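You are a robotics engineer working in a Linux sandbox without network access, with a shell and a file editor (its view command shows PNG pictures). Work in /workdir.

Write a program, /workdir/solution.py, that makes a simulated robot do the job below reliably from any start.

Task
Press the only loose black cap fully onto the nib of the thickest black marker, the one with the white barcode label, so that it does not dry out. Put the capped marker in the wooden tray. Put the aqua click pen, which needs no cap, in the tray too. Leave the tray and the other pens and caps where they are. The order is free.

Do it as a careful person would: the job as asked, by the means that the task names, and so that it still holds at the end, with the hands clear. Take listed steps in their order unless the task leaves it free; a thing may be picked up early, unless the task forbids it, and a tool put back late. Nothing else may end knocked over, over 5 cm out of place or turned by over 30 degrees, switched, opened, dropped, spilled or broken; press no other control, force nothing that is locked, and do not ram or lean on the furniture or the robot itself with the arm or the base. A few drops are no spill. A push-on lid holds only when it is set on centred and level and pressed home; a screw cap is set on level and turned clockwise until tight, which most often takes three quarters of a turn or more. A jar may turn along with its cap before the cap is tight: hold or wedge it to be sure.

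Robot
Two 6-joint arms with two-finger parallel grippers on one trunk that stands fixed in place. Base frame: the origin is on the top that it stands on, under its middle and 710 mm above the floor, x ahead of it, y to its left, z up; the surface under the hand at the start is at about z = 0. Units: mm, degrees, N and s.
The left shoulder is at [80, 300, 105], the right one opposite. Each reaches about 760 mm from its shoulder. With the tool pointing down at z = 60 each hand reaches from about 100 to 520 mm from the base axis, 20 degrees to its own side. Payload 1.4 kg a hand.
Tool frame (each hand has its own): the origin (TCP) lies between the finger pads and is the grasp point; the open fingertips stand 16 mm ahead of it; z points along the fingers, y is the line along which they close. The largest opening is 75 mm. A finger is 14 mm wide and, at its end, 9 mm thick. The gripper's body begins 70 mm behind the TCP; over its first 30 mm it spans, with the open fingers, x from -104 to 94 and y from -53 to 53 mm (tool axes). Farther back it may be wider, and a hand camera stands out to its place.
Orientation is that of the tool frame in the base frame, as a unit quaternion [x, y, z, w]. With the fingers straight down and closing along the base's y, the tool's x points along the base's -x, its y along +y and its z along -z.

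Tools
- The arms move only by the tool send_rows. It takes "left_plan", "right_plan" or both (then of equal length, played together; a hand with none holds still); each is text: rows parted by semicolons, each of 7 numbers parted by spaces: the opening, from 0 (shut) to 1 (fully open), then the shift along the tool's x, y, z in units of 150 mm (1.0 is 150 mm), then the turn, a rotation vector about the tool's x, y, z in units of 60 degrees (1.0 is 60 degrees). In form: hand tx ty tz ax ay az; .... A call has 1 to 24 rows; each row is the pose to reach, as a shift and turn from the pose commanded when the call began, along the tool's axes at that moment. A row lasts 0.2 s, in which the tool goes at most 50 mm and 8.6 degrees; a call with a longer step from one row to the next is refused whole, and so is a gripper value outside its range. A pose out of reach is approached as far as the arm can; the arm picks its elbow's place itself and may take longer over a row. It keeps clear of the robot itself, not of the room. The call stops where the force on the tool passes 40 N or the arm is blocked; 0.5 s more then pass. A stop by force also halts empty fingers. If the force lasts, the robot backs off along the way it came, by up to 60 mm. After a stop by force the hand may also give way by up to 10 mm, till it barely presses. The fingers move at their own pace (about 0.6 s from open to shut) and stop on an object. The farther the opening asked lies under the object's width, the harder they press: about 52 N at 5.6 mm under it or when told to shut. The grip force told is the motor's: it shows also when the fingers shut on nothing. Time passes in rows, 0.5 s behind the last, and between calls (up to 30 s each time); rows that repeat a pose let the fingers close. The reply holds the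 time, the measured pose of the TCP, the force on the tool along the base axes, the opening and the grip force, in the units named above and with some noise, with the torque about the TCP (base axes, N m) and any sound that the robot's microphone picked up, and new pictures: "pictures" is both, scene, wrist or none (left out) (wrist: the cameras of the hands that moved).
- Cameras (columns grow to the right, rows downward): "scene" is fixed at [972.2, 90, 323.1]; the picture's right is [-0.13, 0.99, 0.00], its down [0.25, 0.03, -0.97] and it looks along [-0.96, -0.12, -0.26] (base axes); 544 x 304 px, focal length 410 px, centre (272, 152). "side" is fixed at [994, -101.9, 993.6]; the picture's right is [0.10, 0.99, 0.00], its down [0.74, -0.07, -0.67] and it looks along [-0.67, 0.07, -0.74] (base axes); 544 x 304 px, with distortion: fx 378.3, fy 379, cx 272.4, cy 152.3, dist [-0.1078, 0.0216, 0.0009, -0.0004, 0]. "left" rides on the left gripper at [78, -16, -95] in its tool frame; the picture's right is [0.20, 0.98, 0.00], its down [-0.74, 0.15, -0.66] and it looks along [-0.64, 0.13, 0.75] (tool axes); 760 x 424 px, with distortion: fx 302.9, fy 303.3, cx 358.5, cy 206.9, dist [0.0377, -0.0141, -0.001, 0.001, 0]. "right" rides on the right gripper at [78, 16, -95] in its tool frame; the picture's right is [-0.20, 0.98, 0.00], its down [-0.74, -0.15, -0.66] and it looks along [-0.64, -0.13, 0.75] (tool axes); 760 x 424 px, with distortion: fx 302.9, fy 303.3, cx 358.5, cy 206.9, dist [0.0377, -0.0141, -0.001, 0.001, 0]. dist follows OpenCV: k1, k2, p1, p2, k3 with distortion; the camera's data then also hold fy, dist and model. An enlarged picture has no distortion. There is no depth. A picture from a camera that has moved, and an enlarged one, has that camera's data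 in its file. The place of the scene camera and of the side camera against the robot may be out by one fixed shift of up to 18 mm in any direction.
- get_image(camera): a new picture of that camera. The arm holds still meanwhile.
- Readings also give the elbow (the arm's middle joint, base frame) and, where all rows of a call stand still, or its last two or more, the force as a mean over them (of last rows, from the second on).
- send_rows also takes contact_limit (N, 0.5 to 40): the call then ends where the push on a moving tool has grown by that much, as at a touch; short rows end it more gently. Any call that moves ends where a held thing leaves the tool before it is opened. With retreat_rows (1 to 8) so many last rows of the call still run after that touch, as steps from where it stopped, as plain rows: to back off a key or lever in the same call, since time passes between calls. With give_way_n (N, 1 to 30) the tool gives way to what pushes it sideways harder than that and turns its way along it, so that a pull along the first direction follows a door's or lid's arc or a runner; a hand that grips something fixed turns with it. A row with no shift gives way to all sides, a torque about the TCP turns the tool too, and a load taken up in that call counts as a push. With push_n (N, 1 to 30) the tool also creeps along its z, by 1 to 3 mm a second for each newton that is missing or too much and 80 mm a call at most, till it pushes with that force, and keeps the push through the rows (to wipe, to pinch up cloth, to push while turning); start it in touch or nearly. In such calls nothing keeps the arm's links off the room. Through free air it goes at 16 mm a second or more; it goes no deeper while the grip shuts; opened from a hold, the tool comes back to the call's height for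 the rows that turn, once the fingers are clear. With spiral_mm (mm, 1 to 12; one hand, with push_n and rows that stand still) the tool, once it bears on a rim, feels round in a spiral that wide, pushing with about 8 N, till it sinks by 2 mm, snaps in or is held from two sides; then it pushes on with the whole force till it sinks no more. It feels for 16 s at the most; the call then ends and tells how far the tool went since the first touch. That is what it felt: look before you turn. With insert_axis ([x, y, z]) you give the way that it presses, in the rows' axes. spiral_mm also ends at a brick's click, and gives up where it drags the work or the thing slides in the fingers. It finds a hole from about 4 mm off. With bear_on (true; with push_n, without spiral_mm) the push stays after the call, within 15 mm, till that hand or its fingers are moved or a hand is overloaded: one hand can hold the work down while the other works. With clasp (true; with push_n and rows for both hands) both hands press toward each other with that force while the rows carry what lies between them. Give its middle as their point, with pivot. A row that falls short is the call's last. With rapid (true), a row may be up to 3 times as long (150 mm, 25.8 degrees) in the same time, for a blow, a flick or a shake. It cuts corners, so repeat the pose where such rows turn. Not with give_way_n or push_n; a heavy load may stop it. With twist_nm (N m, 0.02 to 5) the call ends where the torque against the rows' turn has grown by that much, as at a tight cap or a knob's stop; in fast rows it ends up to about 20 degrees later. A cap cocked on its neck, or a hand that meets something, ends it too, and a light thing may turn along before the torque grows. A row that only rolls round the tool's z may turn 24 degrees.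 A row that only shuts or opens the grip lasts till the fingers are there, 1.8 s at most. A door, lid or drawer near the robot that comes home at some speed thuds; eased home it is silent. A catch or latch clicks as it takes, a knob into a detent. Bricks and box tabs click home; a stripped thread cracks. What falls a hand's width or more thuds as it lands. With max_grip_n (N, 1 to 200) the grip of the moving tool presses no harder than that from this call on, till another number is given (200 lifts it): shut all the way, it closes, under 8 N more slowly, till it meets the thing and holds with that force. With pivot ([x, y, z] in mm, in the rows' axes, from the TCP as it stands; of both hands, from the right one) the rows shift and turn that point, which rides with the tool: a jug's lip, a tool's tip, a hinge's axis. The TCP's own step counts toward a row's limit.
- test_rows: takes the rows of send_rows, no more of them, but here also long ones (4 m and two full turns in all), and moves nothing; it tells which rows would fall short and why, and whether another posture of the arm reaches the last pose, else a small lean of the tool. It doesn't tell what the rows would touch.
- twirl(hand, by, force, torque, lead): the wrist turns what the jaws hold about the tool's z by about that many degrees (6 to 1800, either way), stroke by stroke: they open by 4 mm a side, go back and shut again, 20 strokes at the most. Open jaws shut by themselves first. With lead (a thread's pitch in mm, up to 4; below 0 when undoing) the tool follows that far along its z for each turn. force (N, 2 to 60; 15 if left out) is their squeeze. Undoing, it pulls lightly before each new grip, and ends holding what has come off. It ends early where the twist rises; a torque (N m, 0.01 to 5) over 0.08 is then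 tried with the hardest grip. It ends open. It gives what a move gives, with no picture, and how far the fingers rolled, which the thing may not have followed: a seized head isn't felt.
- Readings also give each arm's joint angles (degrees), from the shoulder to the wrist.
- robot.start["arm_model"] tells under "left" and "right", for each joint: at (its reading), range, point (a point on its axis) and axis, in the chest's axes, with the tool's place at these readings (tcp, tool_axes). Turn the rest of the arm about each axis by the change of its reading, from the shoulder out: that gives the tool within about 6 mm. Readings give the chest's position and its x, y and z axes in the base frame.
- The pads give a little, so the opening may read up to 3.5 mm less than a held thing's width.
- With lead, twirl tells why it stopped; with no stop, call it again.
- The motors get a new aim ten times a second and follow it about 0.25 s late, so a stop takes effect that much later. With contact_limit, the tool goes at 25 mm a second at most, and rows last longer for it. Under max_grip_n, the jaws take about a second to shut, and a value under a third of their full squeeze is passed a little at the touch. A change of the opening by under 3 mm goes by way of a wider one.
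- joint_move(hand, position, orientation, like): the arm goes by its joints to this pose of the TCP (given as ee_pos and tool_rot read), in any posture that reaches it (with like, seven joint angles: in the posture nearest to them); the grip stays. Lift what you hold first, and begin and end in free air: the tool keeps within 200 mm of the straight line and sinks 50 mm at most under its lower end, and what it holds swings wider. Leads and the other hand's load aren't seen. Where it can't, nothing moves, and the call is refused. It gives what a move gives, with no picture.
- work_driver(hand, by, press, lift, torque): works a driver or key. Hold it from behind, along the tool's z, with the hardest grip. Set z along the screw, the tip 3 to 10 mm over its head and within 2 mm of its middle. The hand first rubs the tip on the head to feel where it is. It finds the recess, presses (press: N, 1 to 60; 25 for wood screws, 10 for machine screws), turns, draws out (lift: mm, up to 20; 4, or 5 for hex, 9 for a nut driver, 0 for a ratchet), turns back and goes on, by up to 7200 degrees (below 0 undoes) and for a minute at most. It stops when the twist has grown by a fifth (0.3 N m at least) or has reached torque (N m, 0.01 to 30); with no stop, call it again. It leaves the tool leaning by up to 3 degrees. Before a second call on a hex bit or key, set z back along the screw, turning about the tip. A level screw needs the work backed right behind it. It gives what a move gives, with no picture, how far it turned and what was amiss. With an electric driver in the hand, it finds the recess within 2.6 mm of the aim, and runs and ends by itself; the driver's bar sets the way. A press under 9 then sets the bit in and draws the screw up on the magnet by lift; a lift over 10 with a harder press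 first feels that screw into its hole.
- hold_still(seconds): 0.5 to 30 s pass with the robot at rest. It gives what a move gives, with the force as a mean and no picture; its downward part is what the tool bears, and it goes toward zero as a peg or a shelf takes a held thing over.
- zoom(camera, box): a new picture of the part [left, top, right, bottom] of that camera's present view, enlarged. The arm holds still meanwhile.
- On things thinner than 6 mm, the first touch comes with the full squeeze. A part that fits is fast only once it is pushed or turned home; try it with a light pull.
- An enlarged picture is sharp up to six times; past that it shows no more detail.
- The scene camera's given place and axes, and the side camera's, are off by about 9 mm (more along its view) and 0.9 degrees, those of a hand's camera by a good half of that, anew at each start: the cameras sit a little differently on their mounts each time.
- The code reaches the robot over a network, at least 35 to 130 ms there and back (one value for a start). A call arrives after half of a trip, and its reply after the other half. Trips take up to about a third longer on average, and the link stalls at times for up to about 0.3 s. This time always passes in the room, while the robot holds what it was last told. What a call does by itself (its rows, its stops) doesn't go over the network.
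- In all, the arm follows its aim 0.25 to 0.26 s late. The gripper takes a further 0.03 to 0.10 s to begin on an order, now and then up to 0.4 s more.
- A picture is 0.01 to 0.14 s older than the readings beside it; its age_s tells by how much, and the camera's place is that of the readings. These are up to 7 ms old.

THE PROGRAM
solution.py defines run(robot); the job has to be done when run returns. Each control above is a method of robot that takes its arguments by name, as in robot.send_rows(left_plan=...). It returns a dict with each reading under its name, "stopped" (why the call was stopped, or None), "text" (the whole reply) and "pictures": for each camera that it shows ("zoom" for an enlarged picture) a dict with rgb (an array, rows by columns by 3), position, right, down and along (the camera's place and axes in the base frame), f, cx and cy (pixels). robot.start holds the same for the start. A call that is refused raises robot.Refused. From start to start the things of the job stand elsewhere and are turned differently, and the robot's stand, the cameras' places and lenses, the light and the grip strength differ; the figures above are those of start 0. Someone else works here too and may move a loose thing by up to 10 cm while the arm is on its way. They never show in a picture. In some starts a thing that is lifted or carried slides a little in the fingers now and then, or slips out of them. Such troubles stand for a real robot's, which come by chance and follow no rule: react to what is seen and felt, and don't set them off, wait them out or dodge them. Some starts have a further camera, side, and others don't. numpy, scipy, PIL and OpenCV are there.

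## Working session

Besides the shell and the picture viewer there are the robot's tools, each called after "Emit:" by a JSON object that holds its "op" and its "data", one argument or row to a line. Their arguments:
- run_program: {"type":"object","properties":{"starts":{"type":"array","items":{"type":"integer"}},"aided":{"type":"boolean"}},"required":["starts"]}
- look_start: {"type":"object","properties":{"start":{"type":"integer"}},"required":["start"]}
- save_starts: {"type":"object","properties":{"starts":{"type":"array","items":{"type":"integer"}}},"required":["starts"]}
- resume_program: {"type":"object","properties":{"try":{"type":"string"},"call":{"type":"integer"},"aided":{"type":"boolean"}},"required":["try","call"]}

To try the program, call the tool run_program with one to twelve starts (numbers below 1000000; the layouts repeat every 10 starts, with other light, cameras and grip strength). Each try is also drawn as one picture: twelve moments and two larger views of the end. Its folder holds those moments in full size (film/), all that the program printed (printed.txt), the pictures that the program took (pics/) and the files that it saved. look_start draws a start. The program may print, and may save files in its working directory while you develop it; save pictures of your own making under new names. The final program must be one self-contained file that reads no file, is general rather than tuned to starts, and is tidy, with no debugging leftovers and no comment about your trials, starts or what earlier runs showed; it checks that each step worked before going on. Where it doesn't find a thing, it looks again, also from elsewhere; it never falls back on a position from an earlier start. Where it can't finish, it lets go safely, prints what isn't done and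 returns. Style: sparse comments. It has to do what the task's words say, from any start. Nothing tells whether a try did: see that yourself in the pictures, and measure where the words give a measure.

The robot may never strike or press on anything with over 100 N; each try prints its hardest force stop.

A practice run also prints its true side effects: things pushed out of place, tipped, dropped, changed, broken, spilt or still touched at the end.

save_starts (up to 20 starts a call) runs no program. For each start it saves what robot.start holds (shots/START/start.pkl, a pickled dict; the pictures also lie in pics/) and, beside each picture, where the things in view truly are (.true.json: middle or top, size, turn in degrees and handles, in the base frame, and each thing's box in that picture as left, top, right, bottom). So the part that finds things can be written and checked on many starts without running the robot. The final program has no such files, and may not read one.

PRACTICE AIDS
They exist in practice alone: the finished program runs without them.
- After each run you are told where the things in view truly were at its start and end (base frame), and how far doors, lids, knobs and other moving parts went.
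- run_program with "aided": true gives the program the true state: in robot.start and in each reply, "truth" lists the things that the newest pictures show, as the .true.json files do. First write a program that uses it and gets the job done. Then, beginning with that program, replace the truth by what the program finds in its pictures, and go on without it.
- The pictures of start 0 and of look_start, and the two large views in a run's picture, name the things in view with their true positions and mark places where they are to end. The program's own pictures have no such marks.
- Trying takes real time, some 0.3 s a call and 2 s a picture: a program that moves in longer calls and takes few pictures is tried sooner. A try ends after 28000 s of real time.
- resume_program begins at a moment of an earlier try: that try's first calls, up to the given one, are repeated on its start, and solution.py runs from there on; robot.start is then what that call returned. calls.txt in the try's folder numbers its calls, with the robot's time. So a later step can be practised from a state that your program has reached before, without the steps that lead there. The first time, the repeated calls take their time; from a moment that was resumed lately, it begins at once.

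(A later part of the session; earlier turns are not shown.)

```bash
cd /workdir && cat src/p2.py
```

```text
# ---------------------------------------------------------------- things

@dataclass
class Axis:
    """Where a long thing lies: its station 0 and the direction in which stations grow."""
    origin: np.ndarray
    direction: np.ndarray

    def at(self, station):
        return self.origin + np.multiply.outer(station, self.direction)

    def to_base(self, p, R):
        return Axis(p + R @ self.origin, R @ self.direction)

    def to_tool(self, p, R):
        return Axis(R.T @ (self.origin - p), R.T @ self.direction)

    def upright(self):
        return abs(self.direction[2]) > .9

    def settled(self, station):
        """Made exactly level, or exactly upright, about a station."""
        direction = UP * np.sign(self.direction[2]) if self.upright() else level(self.direction)
        return Axis.through(self.at(station), direction, station)

    def flipped(self, length):
        return Axis(self.at(length), -self.direction)

    def moved(self, shift):
        return Axis(self.origin + shift, self.direction)

    @staticmethod
    def through(point, direction, station):
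        return Axis(point - station * direction, direction)


class Thing:
    """A turned body: (station, radius) profile, the station to grip, and where it is black or has a clip."""

    def __init__(self, name, profile, grip, black=(), clip=(0, 0)):
        self.name, self.grip, self.black, self.clip = name, grip, black, clip
        self.profile = np.array(profile, float)
        self.length, self.radius = self.profile.max(0)


CAP = Thing('cap', [(0, 7.3), (32, 6.9), (32, 6.2), (37, 6.2), (38, 5.4)], 21, [(0, 38)], clip=(2.6, 29.5))
MARKER = Thing('marker', [(0, .9), (11.3, 3.55), (11.3, 4.5), (18.4, 5.3), (18.4, 6.36), (29.3, 6.36), (29.3, 8),
                          (121, 8), (122, 7.2)], 66, [(0, 32), (110, 122)])
CAPPED = Thing('capped marker', [(0, 5.4), (1, 6.2), (6, 6.2), (6, 6.9), (38, 7.3), (38, 8), (129.7, 8), (130.7, 7.2)],
               66, [(0, 40), (119, 131)], clip=(8.5, 35.4))
PEN = Thing('aqua pen', [(0, 5), (105, 5)], 52.5)
TRAY = Thing('tray', [(0, 12), (200, 12)], 100)
TRAY_WIDTH, TRAY_WALL = 110.0, 5.0
PEN_TINTED = 88.0
NECK, SHOULDER = 18.4, 29.3
# One finger's corners in the tool frame, y counted outwards from its pad.
FINGER = np.array([(6.5, 0, 15.5), (6.5, 2, 15.5), (0, 0, 15.5), (0, 2, 15.5), (-5.5, 0, 11), (-23, 0, -12), (5, 8, -14),
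                   (-75, 0, -66), (5, 25, -50), (5, 25, -68), (5, 0, -68)])


def circle(centre, normal, radius, count):
    _, u, v = triad(normal, np.eye(3)[np.argmin(np.abs(normal))]).T
    t = np.linspace(0, 2 * np.pi, count, endpoint=False)
    return centre + radius * (np.outer(np.cos(t), u) + np.outer(np.sin(t), v))


def finger_corners(p, R, gap, side):
    return p + ((FINGER + [0, gap / 2, 0]) * [1, side, 1]) @ R.T


# ---------------------------------------------------------------- pictures

class View:
    """A picture with its camera; valid marks the pixels that the robot does not hide."""

    def __init__(self, picture, position, white=1.0):
        self.rgb = np.asarray(picture['rgb'], np.float32) / np.float32(white)
        self.grey = self.rgb.mean(2)
        self.valid = np.ones(self.grey.shape, np.uint8)
        self.position = position
        self.axes = np.array([picture['right'], picture['down'], picture['along']], float)
        self.f = np.array([picture['f'], picture.get('fy', picture['f'])], float)
        self.c = np.array([picture['cx'], picture['cy']], float)
        self.dist = np.array(picture.get('dist', np.zeros(5)), float)

    def project(self, X):
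        c = (np.asarray(X, float) - self.position) @ self.axes.T
        x, y = np.moveaxis(c[..., :2] / np.maximum(c[..., 2:], 1.0), -1, 0)
        k1, k2, p1, p2, k3 = self.dist
        r2 = np.minimum(x * x + y * y, 2.5)
        gain = 1 + r2 * (k1 + r2 * (k2 + r2 * k3))
        near = r2 < 2.5
        return np.stack([x * gain + near * (2 * p1 * x * y + p2 * (r2 + 2 * x * x)),
                         y * gain + near * (2 * p2 * x * y + p1 * (r2 + 2 * y * y))], -1) * self.f + self.c

    def ray(self, uv):
        K = np.array([[self.f[0], 0, self.c[0]], [0, self.f[1], self.c[1]], [0, 0, 1]])
        xy = cv2.undistortPoints(np.array(uv, float).reshape(1, 1, 2), K, self.dist)[0, 0]
        return unit(np.r_[xy, 1] @ self.axes)

    def scale(self, point):
        """Pixels to a millimetre there."""
        return self.f[0] / max((point - self.position) @ self.axes[2], 30)

    def sees(self, uv, margin=2):
        h, w = self.grey.shape
        u, v = np.moveaxis(np.round(uv).astype(int), -1, 0)
        inside = (u >= margin) & (u < w - margin) & (v >= margin) & (v < h - margin)
        return inside & (self.valid[np.clip(v, 0, h - 1), np.clip(u, 0, w - 1)] > 0)

    def hide(self, points, grow=0.0):
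        hull = cv2.convexHull(np.clip(self.project(points), -9999, 9999).astype(np.int32))
        cv2.fillConvexPoly(self.valid, hull, 0)
        if grow:
            cv2.polylines(self.valid, [hull], True, 0, int(2 * grow * self.scale(points[0])) + 1)

    def hide_spheres(self, spheres):
        for *centre, radius in spheres:
            if (centre - self.position) @ self.axes[2] > .6 * radius:
                self.hide(circle(centre, centre - self.position, radius + 6, 12))

    def plan(self, image, centre, half, z, step, slant=1.7):
        """The image laid onto a level plane: grid points, values, and where they are seen well."""
        k = np.arange(-half, half + step, step)
        grid = np.stack(np.meshgrid(centre[0] + k, centre[1] + k, [z], indexing='ij'), -1)[:, :, 0]
        uv = self.project(grid)
        steep = np.linalg.norm(grid[..., :2] - self.position[:2], axis=-1) < slant * (self.position[2] - z)
        image = cv2.GaussianBlur(image, (0, 0), max(.35 * step * self.scale(at_height(centre, z)), .3))
        values = cv2.remap(image, uv.astype(np.float32), None, cv2.INTER_LINEAR, borderMode=cv2.BORDER_REPLICATE)
        return grid, values, self.sees(uv) & steep

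    def covers(self, points, radius):
        """Whether the table around each point is in plain view."""
        around = points[:, None] + np.vstack([np.zeros(3), circle(0, UP, radius, 8)])
        steep = np.linalg.norm((points - self.position)[:, :2], axis=1) < 1.3 * self.position[2]
        return steep & self.sees(self.project(around)).all(1)

    def brightness(self):
        return np.percentile(self.rgb[::3, ::3].max(2)[self.valid[::3, ::3] > 0], 65)

    def smooth(self):
        return cv2.GaussianBlur(self.rgb, (0, 0), 1.0) + 5

    def wood(self):
        r, g, b = cv2.split(self.smooth())
        return ((r > 1.33 * b) & (g > 1.12 * b) & (r > 1.05 * g) & (r < 1.6 * g) & (r > .2 * self.brightness())).astype(np.float32)

    def aqua(self):
        r, g, b = cv2.split(self.smooth())
        return np.log(np.minimum(g, b) / r) * ((b < 1.25 * g) & (g > .3 * self.brightness()))

    def clutter(self):
        """Whatever is not bare table; glare and soft shadows do not count."""
        rgb, bright = self.smooth(), self.brightness()
        value = np.minimum(rgb.max(2), bright)
        dent = cv2.morphologyEx(value, cv2.MORPH_BLACKHAT, np.ones((9, 9), np.uint8))
        return ((dent > .16 * bright) | (value < .35 * bright) | (rgb.max(2) > 1.3 * rgb.min(2))).astype(np.float32)


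def slopes(grey, sigma):
    """Gradient of log brightness, scaled so that a sharp step reads its full height."""
    log = cv2.GaussianBlur(np.log(grey + 15), (0, 0), sigma)
    return [cv2.Sobel(log, cv2.CV_32F, *order) * np.float32(np.hypot(sigma, .8) * 2.5 / 8) for order in ((1, 0), (0, 1))]


def best_shift(gradient, uv, normals, reach, stride=1):
    """The pixel shift that lays an outline best onto dark-to-light steps, and its score."""
    gx, gy = (np.pad(g, reach + 1) for g in gradient)
    k = np.arange(-reach, reach + 1, stride)
    du, dv = (m.ravel() for m in np.meshgrid(k, k))
    u, v = np.round(uv).astype(int).T[..., None] + reach + 1
    score = np.clip(gx[v + dv, u + du] * normals[:, :1] + gy[v + dv, u + du] * normals[:, 1:], -.3, .7).mean(0)
    i = np.argmax(score)
    return np.array([du[i], dv[i]]), score[i]


def mount_error(view, p, R, gap):
    """Shift of a hand's camera, in the tool frame, that puts the fingertips where they show."""
    log = cv2.GaussianBlur(np.log(view.grey + 15), (0, 0), .8)
    k = np.arange(-34, 34.1, .5)
    shifts = np.stack(np.meshgrid(k, k), -1).reshape(-1, 2)
    tips, seen = [], []
    for side in (1, -1):
        tip, root = (p + R @ [x, side * (gap / 2 + y), z] for x, y, z in ((6, 1, 15.5), (0, 3, 0)))
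        apex = view.project(tip)
        inward = unit(view.project(root) - apex)

        def patch(points):
            uv = apex + shifts[:, None] + np.array(points) @ [inward, [inward[1], -inward[0]]]
            return map_coordinates(log, [uv[..., 1], uv[..., 0]], order=1, mode='nearest').mean(1)

        around = [patch([(t, flank * (5 + .5 * t)) for t in (3, 8, 14)]) for flank in (1, -1)]
        inside = [patch([(2, 0)]), patch([(t, 0) for t in (6, 10, 16, 24)]), patch([(t, 0) for t in (34, 44, 54)])]
        above = patch([(-2, -1.5), (-2, 0), (-2, 1.5)])
        score = np.min(around + [above], 0) - np.max(inside, 0)
        best = np.argmax(score + .5 * (above - inside[0]))
        if score[best] < .2:
            return None
        tips.append(tip)
        seen.append(apex + shifts[best])
    found = least_squares(lambda t: (view.project(np.array(tips) - R @ t) - seen).ravel(), np.zeros(3))
    return found.x if norm(found.fun) < 6 and norm(found.x) < 20 else None


# ---------------------------------------------------------------- finding black things

def outline(view, thing, axis, step=1.0):
    """Silhouette of the black parts of a turned body: points, their stations, pixels and outward normals."""
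    a, to_camera = axis.direction, view.position - axis.origin
    _, u, n = triad(a, to_camera).T
    X, T, S = [], [], []
    for (s0, r0), (s1, r1) in zip(thing.profile[:-1], thing.profile[1:]):
        if s1 - s0 < 2:
            continue
        s, slope = np.arange(s0 + .5 * step, s1 - .3, step), (r1 - r0) / (s1 - s0)
        r = r0 + slope * (s - s0)
        cos = np.clip((r + slope * (to_camera @ a - s)) / (to_camera @ u), -1, 1)
        for side in (1, -1):
            m = np.outer(cos, u) + side * np.outer(np.sqrt(1 - cos ** 2), n)
            X.append(axis.at(s) + r[:, None] * m)
            T.append(a + slope * m)
            S.append(s)
    spokes = circle(0, a, 1, 32 if step >= 1 else 64)
    rings = [axis.at(s) + r * spokes for s, r in thing.profile]
    for (s, r), ring in zip(thing.profile, rings):
        every = 1 if r > 4 else 4
        X.append(ring[::every])
        T.append(np.cross(a, spokes)[::every])
        S.append(np.full(len(X[-1]), s))
    X, T, S = np.vstack(X), np.vstack(T), np.concatenate(S)
    uv = view.project(X)
    d = view.project(X + .05 * T) - uv
    N = np.stack([d[:, 1], -d[:, 0]], 1) / (np.linalg.norm(d, axis=1, keepdims=True) + 1e-12)
    N *= np.sign(np.sum(N * (uv - view.project(axis.at(S))), 1))[:, None]
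    probe = uv + N * .35 * view.scale(axis.at(thing.length / 2))
    flat = [view.project(ring).astype(np.float32) for ring in rings]
    keep = view.sees(uv, 3) & np.any([(S >= first) & (S <= last) for first, last in thing.black], 0)
    for pair in zip(flat, flat[1:]):
        hull = cv2.convexHull(np.vstack(pair), clockwise=False)[:, 0]
        edge, rel = np.roll(hull, -1, 0) - hull, probe[:, None] - hull
        keep &= (edge[:, 0] * rel[..., 1] - edge[:, 1] * rel[..., 0] < 0).any(1)
    return X[keep], S[keep], uv[keep], N[keep]


def find_edges(view, uv, N, reach, flank):
    """Offset along N of the best dark-to-light step, and its contrast over so many pixels to either side."""
    side = int(2 * flank)
    t = np.arange(-2 * np.ceil(reach) - 2 - side, 2 * np.ceil(reach) + 3 + side) / 2
    line, along = uv[:, None] + t[:, None] * N[:, None], np.stack([N[:, 1], -N[:, 0]], 1)[:, None]
    grey = sum(map_coordinates(view.grey, np.moveaxis(line + k * along, -1, 0)[::-1], order=1, mode='nearest')
               for k in (-1, 0, 1)) / 3
    slope, t = grey[:, side + 2:2 - side] - grey[:, side - 2:-side - 2], t[side:-side]
    peak = (slope >= np.roll(slope, 1, 1)) & (slope >= np.roll(slope, -1, 1))
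    peak[:, [0, -1]] = False
    contrast, broad = (peak * np.log((grey[:, side + k:grey.shape[1] - side + k] + 15) / (grey[:, side - k:-side - k] + 15))
                       for k in (4, side))
    i, k = np.arange(len(uv)), np.clip(np.argmax(contrast * np.exp(-.5 * (t / reach) ** 2), 1), 1, len(t) - 2)
    before, top, after = slope[i, k - 1], slope[i, k], slope[i, k + 1]
    offset = t[k] + .25 * np.clip((after - before) / np.maximum(2 * top - before - after, 1e-6), -1, 1)
    return offset, np.minimum(np.maximum(contrast, broad), 2.5 * contrast)[i, k]


def slide(view, thing, axis, span, reach, turns, depth=0.0):
    """Coarse match: shift and turn the silhouette of a span of stations across the line of sight."""
    middle = np.mean(span)
    sight = unit(axis.at(middle) - view.position)
    centre = axis.at(middle) + depth * sight
    px = view.scale(centre)
    gradient = [g * view.valid for g in slopes(view.grey, max(.5 * px, .8))]
    best = -1, axis
    for degrees in turns:
        direction = turn(sight, degrees) @ axis.direction
        _, S, uv, N = outline(view, thing, Axis.through(centre, direction, middle), 1.5)
        use = (S >= span[0]) & (S <= span[1])
        if use.sum() >= 10:
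            shift, score = best_shift(gradient, uv[use], N[use], int(reach * px), max(1, int(.6 * px)))
            point = view.position + view.ray(view.project(centre) + shift) * norm(centre - view.position)
            if score > best[0]:
                best = score, Axis.through(point, direction, middle)
    return best[1]


def fit(view, thing, axis, span, sigma=(6, 4), reach=2.0, step=1.0):
    """Fit a span of the silhouette (sigma: doubt of the guess, mm and degrees).

    Returns the axis, and for the outline points in view their stations and whether each found its edge.
    """
    middle = np.mean(span)
    centre0, direction0 = centre, direction = axis.at(middle), axis.direction
    px = view.scale(centre)
    prior = 1 / np.r_[np.full(3, sigma[0]), np.full(2, np.radians(sigma[1])), 1, 1] ** 2
    clip = np.zeros(2)
    for window in np.geomspace(max(reach * px, 2.5), 2.0, 7):
        X, S, uv, N = outline(view, thing, Axis.through(centre, direction, middle), step)
        X, S, uv, N = (v[(S >= span[0]) & (S <= span[1])] for v in (X, S, uv, N))
        if len(X) < 12:
            return axis, np.zeros(1), np.zeros(1, bool)
        # A clip may widen either flank.
        flank = (X - centre) @ np.cross(direction, view.position - centre)
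        on_clip = np.stack([flank > 0, flank < 0], 1) * ((S > thing.clip[0]) & (S < thing.clip[1]))[:, None] * px
        offset, contrast = find_edges(view, uv + N * (on_clip @ clip)[:, None], N, window, max(2, 2 * px))
        sways = circle(0, direction, 1, 4)[:2]
        moves = list(np.eye(3)) + [np.cross(np.cross(direction, sway), X - centre) for sway in sways]
        J = np.column_stack([np.sum((view.project(X + 1e-3 * m) - uv) * N, 1) * 1e3 for m in moves] + [on_clip])
        back, x = np.r_[centre0 - centre, sways @ direction0, -clip], np.zeros(7)
        for scale in np.geomspace(window, max(window / 6, .4), 5):
            w = np.clip((contrast - .15) / .35, 0, 1) / (1 + ((offset - J @ x) / scale) ** 2) ** 2 / max(scale, .8) ** 2
            x = np.linalg.solve(J.T @ (J * w[:, None]) + np.diag(prior), J.T @ (w * offset) + prior * back)
        centre, direction = centre + x[:3], unit(direction + x[3:5] @ sways)
        clip = np.clip(clip + x[5:], 0, 2.6)
        prior[5:] = 1
        prior[5 + np.argmin(clip)] = 1e4 if window < 3.5 else 1
    good = (np.abs(offset - J @ x) < max(1.0, .25 * px)) & (contrast > .25)
    return Axis.through(centre, direction, middle), S, good


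def black_candidates(view, thing, centre, half, count):
    """Match a top-down template of the thing over a square of the table; best (score, axis) first."""
    step = 1.5
    light = np.maximum(view.rgb.max(2) / view.brightness(), .7 * view.wood())
    grid, value, seen = view.plan(light.astype(np.float32), centre, half, thing.radius, step)
    # On and beside the arms' grey foot plates, only what is darker still counts.
    plate = (grid[..., 0] < 125) & (np.abs(grid[..., 1]) > 170)
    ground = cv2.morphologyEx(value, cv2.MORPH_CLOSE, np.ones((17, 17), np.uint8))
    value[plate] /= np.clip(1.3 * ground[plate], .3, 1)
    dark = np.where(seen, np.clip((.55 - value) / .2, 0, 1), .45).astype(np.float32)
    pad, size = int(thing.length / step), len(grid)
    dark = np.pad(dark, pad, constant_values=.45)

    def rails(first, last, spacing, beyond, sides):
        return [(s, side * max(np.interp(s, *thing.profile.T) + beyond, 0))
                for s in np.arange(first, last, spacing) for side in sides]

    (front, *rear), end = thing.black, thing.length
    best, azimuths = np.zeros_like(value), np.zeros_like(value)
    for azimuth in np.arange(0, 360 if rear else 180, 5):
        def mean(points, stretch=0):
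            offsets = (np.array(points) - [end / 2 - stretch, 0]) @ [heading(azimuth)[:2], heading(azimuth + 90)[:2]]
            return sum(dark[i:i + size, j:j + size] for i, j in np.round(offsets / step).astype(int) + pad) / len(points)

        def clear(points, stretch=0):
            return 1 - .7 * mean(points, stretch)

        score = mean(rails(front[0] + 4, front[1] - 2, 4, -2, (-1, 0, 1))) * clear([(-6, t) for t in (-4, 0, 4)])
        score *= clear(rails(0, end, 5, 6, [1])) * clear(rails(0, end, 5, 6, [-1]))
        beyond = [(end + 7, t) for t in (-4, 0, 4)]
        if rear:
            tail = rails(rear[0][0] + 3, end - 2, 3, -2.5, (-1, 0, 1))
            score *= np.max([(.3 + .7 * mean(tail, k)) * clear(beyond, k) for k in (-8, -4, 0, 4, 8)], 0)
            score *= 1 - .2 * mean(rails(front[1] + 6, front[1] + 36, 6, -9, [1]))
        else:
            score *= clear(beyond)
        azimuths[score > best] = azimuth
        best = np.maximum(best, score)
    found = []
    for _ in range(count):
        i = np.unravel_index(np.argmax(best), best.shape)
        found.append((best[i], Axis.through(grid[i], heading(azimuths[i]), end / 2)))
        best[np.linalg.norm(grid - grid[i], axis=-1) < 20] = 0
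    return found


def match(view, thing, axis, reach=4.0):
    """Fit the whole thing near a guess. Returns the share of its black outline that is borne out, and the axis."""
    whole, best = (0, thing.length), (0.0, axis)
    for depth in (0, -11, 11, -22, 22)[:5 if reach > 20 else 3]:
        guess = slide(view, thing, axis, whole, reach, (-6, -3, 0, 3, 6), depth)
        fitted, S, good = fit(view, thing, guess, whole, (10, 4))
        shares = [good[(S >= first) & (S <= last)] for first, last in thing.black]
        quality = sum(map(np.sum, shares)) / max(sum(map(len, shares)), 70)
        if quality > best[0]:
            best = quality, fitted
        if quality > .88:
            break
    return best


def black_sightings(view, thing, centre, half):
    found = []
    for score, axis in black_candidates(view, thing, centre, half, 4):
        if score > .35:
            quality, fitted = best_match(view, thing, axis)
            found.append((max(quality, .62 * score), fitted if quality > .55 else axis))
    return found


def best_match(view, thing, axis, reach=4.0, may_stand=False):
    """As match, with the thing tried both ways round, and the cap perhaps standing."""
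    guesses = [axis]
    if thing is CAP and may_stand:
        sight = axis.at(thing.length / 2) - view.position
        other = level(sight) if axis.upright() else UP
        height = thing.radius if axis.upright() else thing.length / 2
        guesses.append(Axis.through(view.position + sight * (height - view.position[2]) / sight[2], other, thing.length / 2))
    guesses += [guess.flipped(thing.length) for guess in guesses]
    quality, axis = max((match(view, thing, guess, reach) for guess in guesses), key=lambda m: m[0])
    at_rest = abs(axis.at(thing.length / 2)[2] - thing.radius) < 30 and (abs(axis.direction[2]) < .35 or axis.upright())
    return quality * at_rest, axis


# ---------------------------------------------------------------- finding coloured things

def pen_sightings(view, centre, half):
    """Long aqua patches; the colour is strong near the tip and fades towards the button."""
    grid, tint, seen = view.plan(view.aqua(), centre, half + 50, PEN.radius, 1.0, slant=2.6)
    tint = (tint - np.median(np.r_[tint[seen & (np.abs(tint) < .15)], 0])) * seen
    mask = cv2.morphologyEx((tint > .065).astype(np.uint8), cv2.MORPH_CLOSE, np.ones((5, 5), np.uint8))
    count, labels, stats, _ = cv2.connectedComponentsWithStats(mask)
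    found = []
    for k in range(1, count):
        if not 100 < stats[k, cv2.CC_STAT_AREA] < 2600 or np.sum(tint[labels == k] > .14) < 25:
            continue
        points = grid[labels == k]
        middle = points.mean(0)
        direction = level(np.linalg.svd(points - middle, full_matrices=False)[2][0])
        along, width = (points - middle) @ direction, 3.5 * np.std((points - middle) @ np.cross(UP, direction))
        if 3.5 < width < 22 and 2.5 * width < np.ptp(along) < 150:
            ends = np.array([along.min(), along.max()])
            beyond = np.round((middle + np.outer(ends + [-4, 4], direction) - grid[0, 0])[:, :2]).astype(int)
            whole = seen[tuple(np.clip(beyond, 0, len(seen) - 1).T)]
            if whole.sum() == 1:
                ends += ~whole * np.array([-1, 1]) * max(PEN_TINTED - np.ptp(along), 0)
            found.append((min(.45 + np.ptp(along) / 170, 1), Axis.through(middle + direction * ends.mean(), direction, PEN.grip)))
    return found


def tray_sightings(view, centre, half):
    """Match the tray's footprint; where the picture leaves its place open, the one nearest to centre wins."""
    step = 4.0
    wood = view.wood()
    grid, share, seen = view.plan(wood, centre, half + 130, TRAY.radius, step, slant=2.4)
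    k = np.arange(-36, 37) * step
    offsets = np.stack(np.meshgrid(k, k, [0], indexing='ij'), -1)[:, :, 0]
    best = .15, None
    for azimuth in range(0, 180, 4):
        outside = np.maximum(np.abs(offsets @ heading(azimuth)) - TRAY.length / 2,
                             np.abs(offsets @ heading(azimuth + 90)) - TRAY_WIDTH / 2) - 4
        score = sum(cv2.filter2D(signal * seen, -1, region / np.sum(outside < 0), borderType=cv2.BORDER_CONSTANT)
                    for signal, region in ((1.6 * share - .6, outside < 0), (-share, (outside > 3) & (outside < 26))))
        score -= 3e-4 * np.linalg.norm(grid - at_height(centre, TRAY.radius), axis=-1)
        i = np.unravel_index(np.argmax(score), score.shape)
        if score[i] > best[0]:
            best = score[i], Axis.through(grid[i], heading(azimuth), TRAY.grip)
    return [fit_tray(view, wood, best[1])] if best[1] else []


def fit_tray(view, wood, axis):
    """Fit the tray's box to the rim of the wood-coloured region. Returns the share of that rim on it, and the axis."""
    box = np.array([(x, y, z) for x in (-1, 1) for y in (-1, 1) for z in (-1, 1)]) * [TRAY.length / 2, TRAY_WIDTH / 2, TRAY.radius]
    frame = np.column_stack([axis.direction, np.cross(UP, axis.direction), UP])

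    def placed(x):
        return axis.at(TRAY.grip) + x[:3], Rot.from_rotvec(x[3:], degrees=True).as_matrix() @ frame

    def beyond(x, uv):
        """Distance of pixels outside the box's silhouette."""
        middle, R = placed(x)
        corners = view.project(middle + box @ R.T)
        on_hull = cv2.convexHull(corners.astype(np.float32), returnPoints=False)[:, 0]
        hull = corners[on_hull]
        edge = np.roll(hull, -1, 0) - hull
        normals = np.c_[edge[:, 1], -edge[:, 0]] / (np.linalg.norm(edge, axis=1, keepdims=True) + 1e-9)
        normals *= np.sign(np.sum(normals * (hull - hull.mean(0)), 1))[:, None]
        return np.sum((uv[:, None] - hull) * normals, 2).max(1) / view.scale(middle)

    mask = cv2.morphologyEx((wood * view.valid).astype(np.uint8), cv2.MORPH_OPEN, np.ones((5, 5), np.uint8))
    contours = [c[:, 0] for c in cv2.findContours(mask, cv2.RETR_EXTERNAL, cv2.CHAIN_APPROX_NONE)[0] if len(c) > 60]
    x = np.zeros(6)
    rim = np.vstack(contours + [np.zeros((1, 2))])[::4].astype(np.float32)
    rim = rim[beyond(x, rim) < 30]
    if len(rim) > 30:
        # Things in the tray cut bays into the region; only its convex outline counts.
        hull = cv2.convexHull(rim)
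        outer = np.array([cv2.pointPolygonTest(hull, point, True) < 5 for point in rim.tolist()])
        rim = rim[outer & np.all([view.sees(rim + step) for step in ((5, 0), (-5, 0), (0, 5), (0, -5))], 0)]
    if len(rim) < 30:
        return 0.0, axis
    doubt = np.array([30, 30, 8, 3, 3, 10])
    for scale in (8, 4, 2, 1.5):
        weights = 1 / (1 + (beyond(x, rim) / scale) ** 2) / np.sqrt(len(rim) / 40)
        x = least_squares(lambda y: np.r_[beyond(y, rim) * weights, y / doubt], x, x_scale=doubt).x
    middle, R = placed(x)
    probes = np.array([(a, b, 1) for a in np.linspace(-1, 1, 7) for b in (-1, 0, 1)]) * box[-1]
    in_view = view.sees(view.project(middle + probes @ R.T)).mean()
    return np.mean(np.abs(beyond(x, rim)) < 3) * min(.5 + in_view, 1), Axis.through(middle, R[:, 0], TRAY.grip)


def sightings(view, thing, centre, half):
    """What may be the thing within a square of the table: (quality, axis), best first."""
    if thing is TRAY:
        found = tray_sightings(view, centre, half)
    elif thing is PEN:
        found = pen_sightings(view, centre, half)
    else:
        found = black_sightings(view, thing, centre, half)
    places = [(quality, axis, axis.at(thing.grip)) for quality, axis in found]
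    return sorted(((quality, axis) for quality, axis, (x, y, _) in places if 40 < x < 680 and abs(y) < 500),
                  key=lambda sighting: -sighting[0])
```

```bash
cd /workdir && cat src/p3.py
```

```text
class Eyes:
    """The hand cameras, calibrated on the fingertips, and a map of where the table is bare."""

    MAP_CENTRE, MAP_HALF, MAP_STEP = (320, 0), 240, 4

    def __init__(self, rig):
        self.rig = rig
        self.lens, self.white, self.mounts = {}, {}, {hand: [] for hand in HANDS}
        self.bare = np.zeros([2 * self.MAP_HALF // self.MAP_STEP + 1] * 2, np.uint8)

    def look(self, hand, axis=None, span=None, margin=10, show_held=False):
        """A picture from a hand; with axis, enlarged on that span of its stations."""
        rig = self.rig
        p, R = rig.pose(hand)
        picture = rig.picture(hand, None if axis is None else self.box(hand, axis.to_tool(p, R), span, margin))
        if hand not in self.lens:
            self.lens[hand] = lens = View(picture, R.T @ (picture['position'] - p))
            lens.axes = lens.axes @ R
            colour = np.median((lens.rgb[:140] + 1) / (lens.grey[:140, :, None] + 1), (0, 1))
            self.white[hand] = colour / colour.mean()
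        lens, mounts = self.lens[hand], self.mounts[hand]
        view = View(picture, p + R @ lens.position, self.white[hand])
        if axis is None and rig.gap(hand) > 70 and len(mounts) < 5:
            error = mount_error(view, p, R, rig.gap(hand))
            if error is not None:
                mounts.append(lens.position + error)
                lens.position = np.median(mounts, 0)
                view.position = p + R @ lens.position
        for side in (1, -1):
            view.hide(finger_corners(p, R, rig.gap(hand), side), 1.5)
        view.hide(p + np.array([(x, y, z) for x, z in ((5, -55), (-90, -50), (5, -80)) for y in (-70, 70)]) @ R.T)
        if not show_held:
            feet = [(*arm.base[:2], z, 26) for arm in rig.arms.values() for z in (35, 60, 85)]
            view.hide_spheres(np.vstack([rig.spheres(OTHER[hand]), TRUNK_SPHERES, feet]))
            for holder in HANDS:
                if rig.held[holder]:
                    ends = rig.held_axis(holder).at(np.array([-8, rig.held[holder][0].length + 8]))
                    view.hide(np.vstack([circle(end, ends[1] - ends[0], 12, 8) for end in ends]))
        if axis is None and p[2] > 90:
            _, clutter, seen = view.plan(view.clutter(), self.MAP_CENTRE, self.MAP_HALF, 4, self.MAP_STEP)
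            self.bare[seen] = clutter[seen] < .08
        return view

    def box(self, hand, axis, span, margin):
        lens = self.lens[hand]
        size = np.array(lens.grey.shape[::-1]) - 1
        uv = lens.project((axis.at(np.array(span))[:, None] + margin * np.vstack([np.eye(3), -np.eye(3)])).reshape(-1, 3))
        low, high = np.clip(uv.min(0), 0, size), np.clip(uv.max(0), 0, size)
        half = size / 2 * max(((high - low) / size).max(), .2)
        middle = np.clip((low + high) / 2, half, size - half)
        return np.r_[middle - half, middle + half]

    def cells(self, points):
        cells = np.round((points[..., :2] - self.MAP_CENTRE + self.MAP_HALF) / self.MAP_STEP).astype(int)
        return np.clip(cells, 0, len(self.bare) - 1)

    def mark(self, thing, axis, bare):
        ends = self.cells(axis.at(np.array([0, thing.length])))[:, ::-1]
        cv2.line(self.bare, *map(tuple, ends.tolist()), int(bare), 11 if bare else 4)

    def roomiest(self, footprints, near):
        """Table points, ordered by how much bare table lies around a footprint (offsets) put there."""
        room = cv2.distanceTransform(np.pad(self.bare, 1), cv2.DIST_L2, 5)[1:-1, 1:-1] * self.MAP_STEP
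        spots = np.array([(x, y, 0) for x in range(170, 451, 15) for y in range(-180, 181, 15)], float)
        ranked = []
        for k, footprint in enumerate(footprints):
            around = room[tuple(np.moveaxis(self.cells(spots[:, None] + footprint), -1, 0))]
            score = np.minimum(around, 55).min(1) + .1 * around.mean(1) - .03 * np.linalg.norm(spots - near, axis=1)
            ranked += [(value, k, spot) for value, spot in zip(score, spots)]
        return [(k, spot) for _, k, spot in sorted(ranked, key=lambda entry: -entry[0])]


# ---------------------------------------------------------------- pressing the cap on

def pose_for(hold, axis, station, roll=0.0):
    """Tool pose that brings a held axis onto the given one."""
    R = aligned(hold.direction, axis.direction, roll)
    return axis.at(station) - R @ hold.at(station), R


def swirl():
    """A turn and a half round the unit circle, out from its middle and back."""
    return [min(1, phase / 90, (540 - phase) / 90) * heading(phase - 30)[:2] for phase in range(30, 541, 30)]


class Coupling:
    """Brings the nib (left hand) into the cap (right hand), watched by the right camera."""

    STIFFNESS = np.array([280, 280, 270, 12.5, 12.5, 12]) * 1e3  # N mm per radian

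    def __init__(self, rig, eyes):
        self.rig, self.eyes = rig, eyes
        # The marker as the right camera sees it, which takes in both arms' reading errors.
        self.nib = rig.held['left'][1]
        self.aims = None
        self.sounds_before = len(rig.sounds)

    def cap(self):
        return self.rig.held_axis('right')

    def marker(self):
        return self.nib.to_base(*self.rig.pose('left'))

    def depth(self):
        marker = self.marker()
        return (self.cap().origin - marker.origin) @ marker.direction

    def offset(self):
        marker, cap = self.marker(), self.cap()
        return norm(np.cross(marker.at(max(self.depth(), 8)) - cap.origin, cap.direction))

    def see_cap(self, view, reach):
        span = (0, 20)
        axis = slide(view, CAP, self.cap(), span, reach, (-8, 0, 8))
        axis, _, good = fit(view, CAP, axis, span, (3, 6), 1.5, .5)
        if good.mean() < .55:
            return False
        self.rig.held['right'] = CAP, axis.to_tool(*self.rig.pose('right'))
        return True

    def see_nib(self, view, reach, trust):
        """The nib's steps are much alike at other distances, so several distances are tried."""
        span, best = (0, 40), (.58, None)
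        for depth in sorted(np.arange(-reach, reach + 1, 7), key=abs):
            guess = slide(view, MARKER, self.marker(), span, reach, (-10, -5, 0, 5, 10), depth)
            axis, S, good = fit(view, MARKER, guess, span, (10, 6), 2.0, .5)
            quality = good[S < 32].sum() / max(np.sum(S < 32), 90)
            if quality > best[0]:
                best = quality, axis
            if quality > .8:
                break
        if best[1]:
            seen = best[1].to_tool(*self.rig.pose('left'))
            self.nib = Axis(trust * seen.origin + (1 - trust) * self.nib.origin,
                            unit(trust * seen.direction + (1 - trust) * self.nib.direction))
        return best[1] is not None

    def left_pose(self, line, depth, R):
        """Left tool pose, turned as little as may be from R, with the marker so deep along line."""
        R = Rot.align_vectors([line.direction], [R @ self.nib.direction])[0].as_matrix() @ R
        return line.origin - R @ self.nib.at(depth), R

    def line_up(self):
        """Servo the nib, which waits beyond the cap as the camera looks, to just before the middle of the mouth."""
        rig = self.rig
        for step in range(9):
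            cap = self.cap()
            view = self.eyes.look('right', cap, (-45, 14), 14 if step else 45, show_held=True)
            cap_seen = self.see_cap(view, 4)
            view.hide(np.vstack([circle(end, cap.direction, CAP.radius, 12) for end in self.cap().at(np.array([0, 30]))]), 1)
            if not (cap_seen and self.see_nib(view, 7 if step else 28, 1 if step < 3 else .5)):
                raise Setback('cap and nib are not seen well')
            cap = self.cap()
            if step > 1 and self.offset() < max(.8, .3 * step) and angle(self.marker().direction, -cap.direction) < 3:
                return
            if step == 0:
                self.draw_back(12)
            line = Axis(cap.origin, -cap.direction)
            rig.glide('left', *self.left_pose(line, -3 if step else -12, rig.pose('left')[1]), step=8)
        raise Setback('the nib could not be lined up')

    def draw_back(self, clear):
        """Move the marker back along itself until its tip is so far before the mouth."""
        way = self.depth() + clear
        if way > 0:
            self.rig.glide('left', self.rig.pose('left')[0] + self.marker().direction * way, step=6)

    def drive(self, steps):
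        """Play (depth, force, sway, tilt) steps. The aims lead each joint by what that force bends it."""
        rig = self.rig
        if self.aims is None:
            self.rest = {hand: (*rig.pose(hand), rig.joints(hand)) for hand in HANDS}
            self.aims = {hand: rig.pose(hand) for hand in HANDS}
            self.line = Axis(self.cap().origin, -self.cap().direction)
        across = triad(self.line.direction, self.rest['right'][1][:, 1])[:, 1:]
        paths = {hand: [] for hand in HANDS}
        for depth, force, sway, tilt in steps:
            tilted = Rot.from_rotvec(across @ tilt, degrees=True).apply(self.line.direction)
            poses = {'left': self.left_pose(Axis(self.line.origin + across @ sway, tilted), depth, self.rest['left'][1]),
                     'right': self.rest['right'][:2]}
            for hand, arm in rig.arms.items():
                q = arm.solve(*poses[hand], self.rest[hand][2])[0]
                points, axes = arm.forward(q)[2:]
                torques = np.cross(axes, self.line.origin - points) @ self.line.direction * -SIDE[hand] * force
                paths[hand].append(arm.forward(q + np.degrees(torques / self.STIFFNESS))[:2])
        origins, self.aims = self.aims, None
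        rig.play(paths, origins)
        self.aims = {hand: path[-1] for hand, path in paths.items()}

    def push(self, depths, forces):
        self.drive([(depth, force, (0, 0), (0, 0)) for depth, force in np.broadcast(depths, forces)])

    def seat(self):
        """Enter the cap; tilted and circling under a light push, the neck's step slips past the rim."""
        load = 2.0
        self.push(np.linspace(0, NECK + 3, 8), 0)
        self.push(NECK + 3, [load / 2, load])
        for attempt, radius in enumerate((5, 7, 9, 7, 10, 12, 9, 12)):
            if not 10 < self.depth() < SHOULDER + 9 or self.offset() > 9:
                raise Setback('the nib missed the cap')
            if self.depth() > SHOULDER - 1:
                return
            tilt = 4 * heading(90 * (attempt // 3))[:2]
            self.drive([(NECK + 3, load, radius * sway, tilt * norm(sway)) for sway in swirl()])
            self.push(np.linspace(NECK + 6, SHOULDER + 2, 4), load)
        raise Setback('the cap does not slide over the neck')

    def heard(self, word):
        return any(word in sound for sound in self.rig.sounds[self.sounds_before:])

    def press(self, must_snap):
        """Press harder until the cap snaps home, rocking it if it is slow to; ease off and try it with a light pull."""
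        for force in range(4, 21, 2):
            self.push(SHOULDER + 2, [force - 1, force])
            if force in (12, 16) and not self.heard('snap'):
                self.drive([(SHOULDER + 2, force, 4 * sway, 2 * sway * np.sign(14 - force)) for sway in swirl()])
            if self.heard('snap') or self.offset() > 12:
                break
        self.push(SHOULDER, np.r_[np.arange(force - 1.5, 0, -1.5), 0])
        home = self.depth()
        self.push(SHOULDER, [-1, -2, -3, -3])
        fast = self.depth() > home - 5 and not self.heard('pop') and (self.heard('snap') or not must_snap)
        self.push(self.depth(), [-2, -1, 0])
        if not fast:
            raise Setback('the cap does not hold')
```

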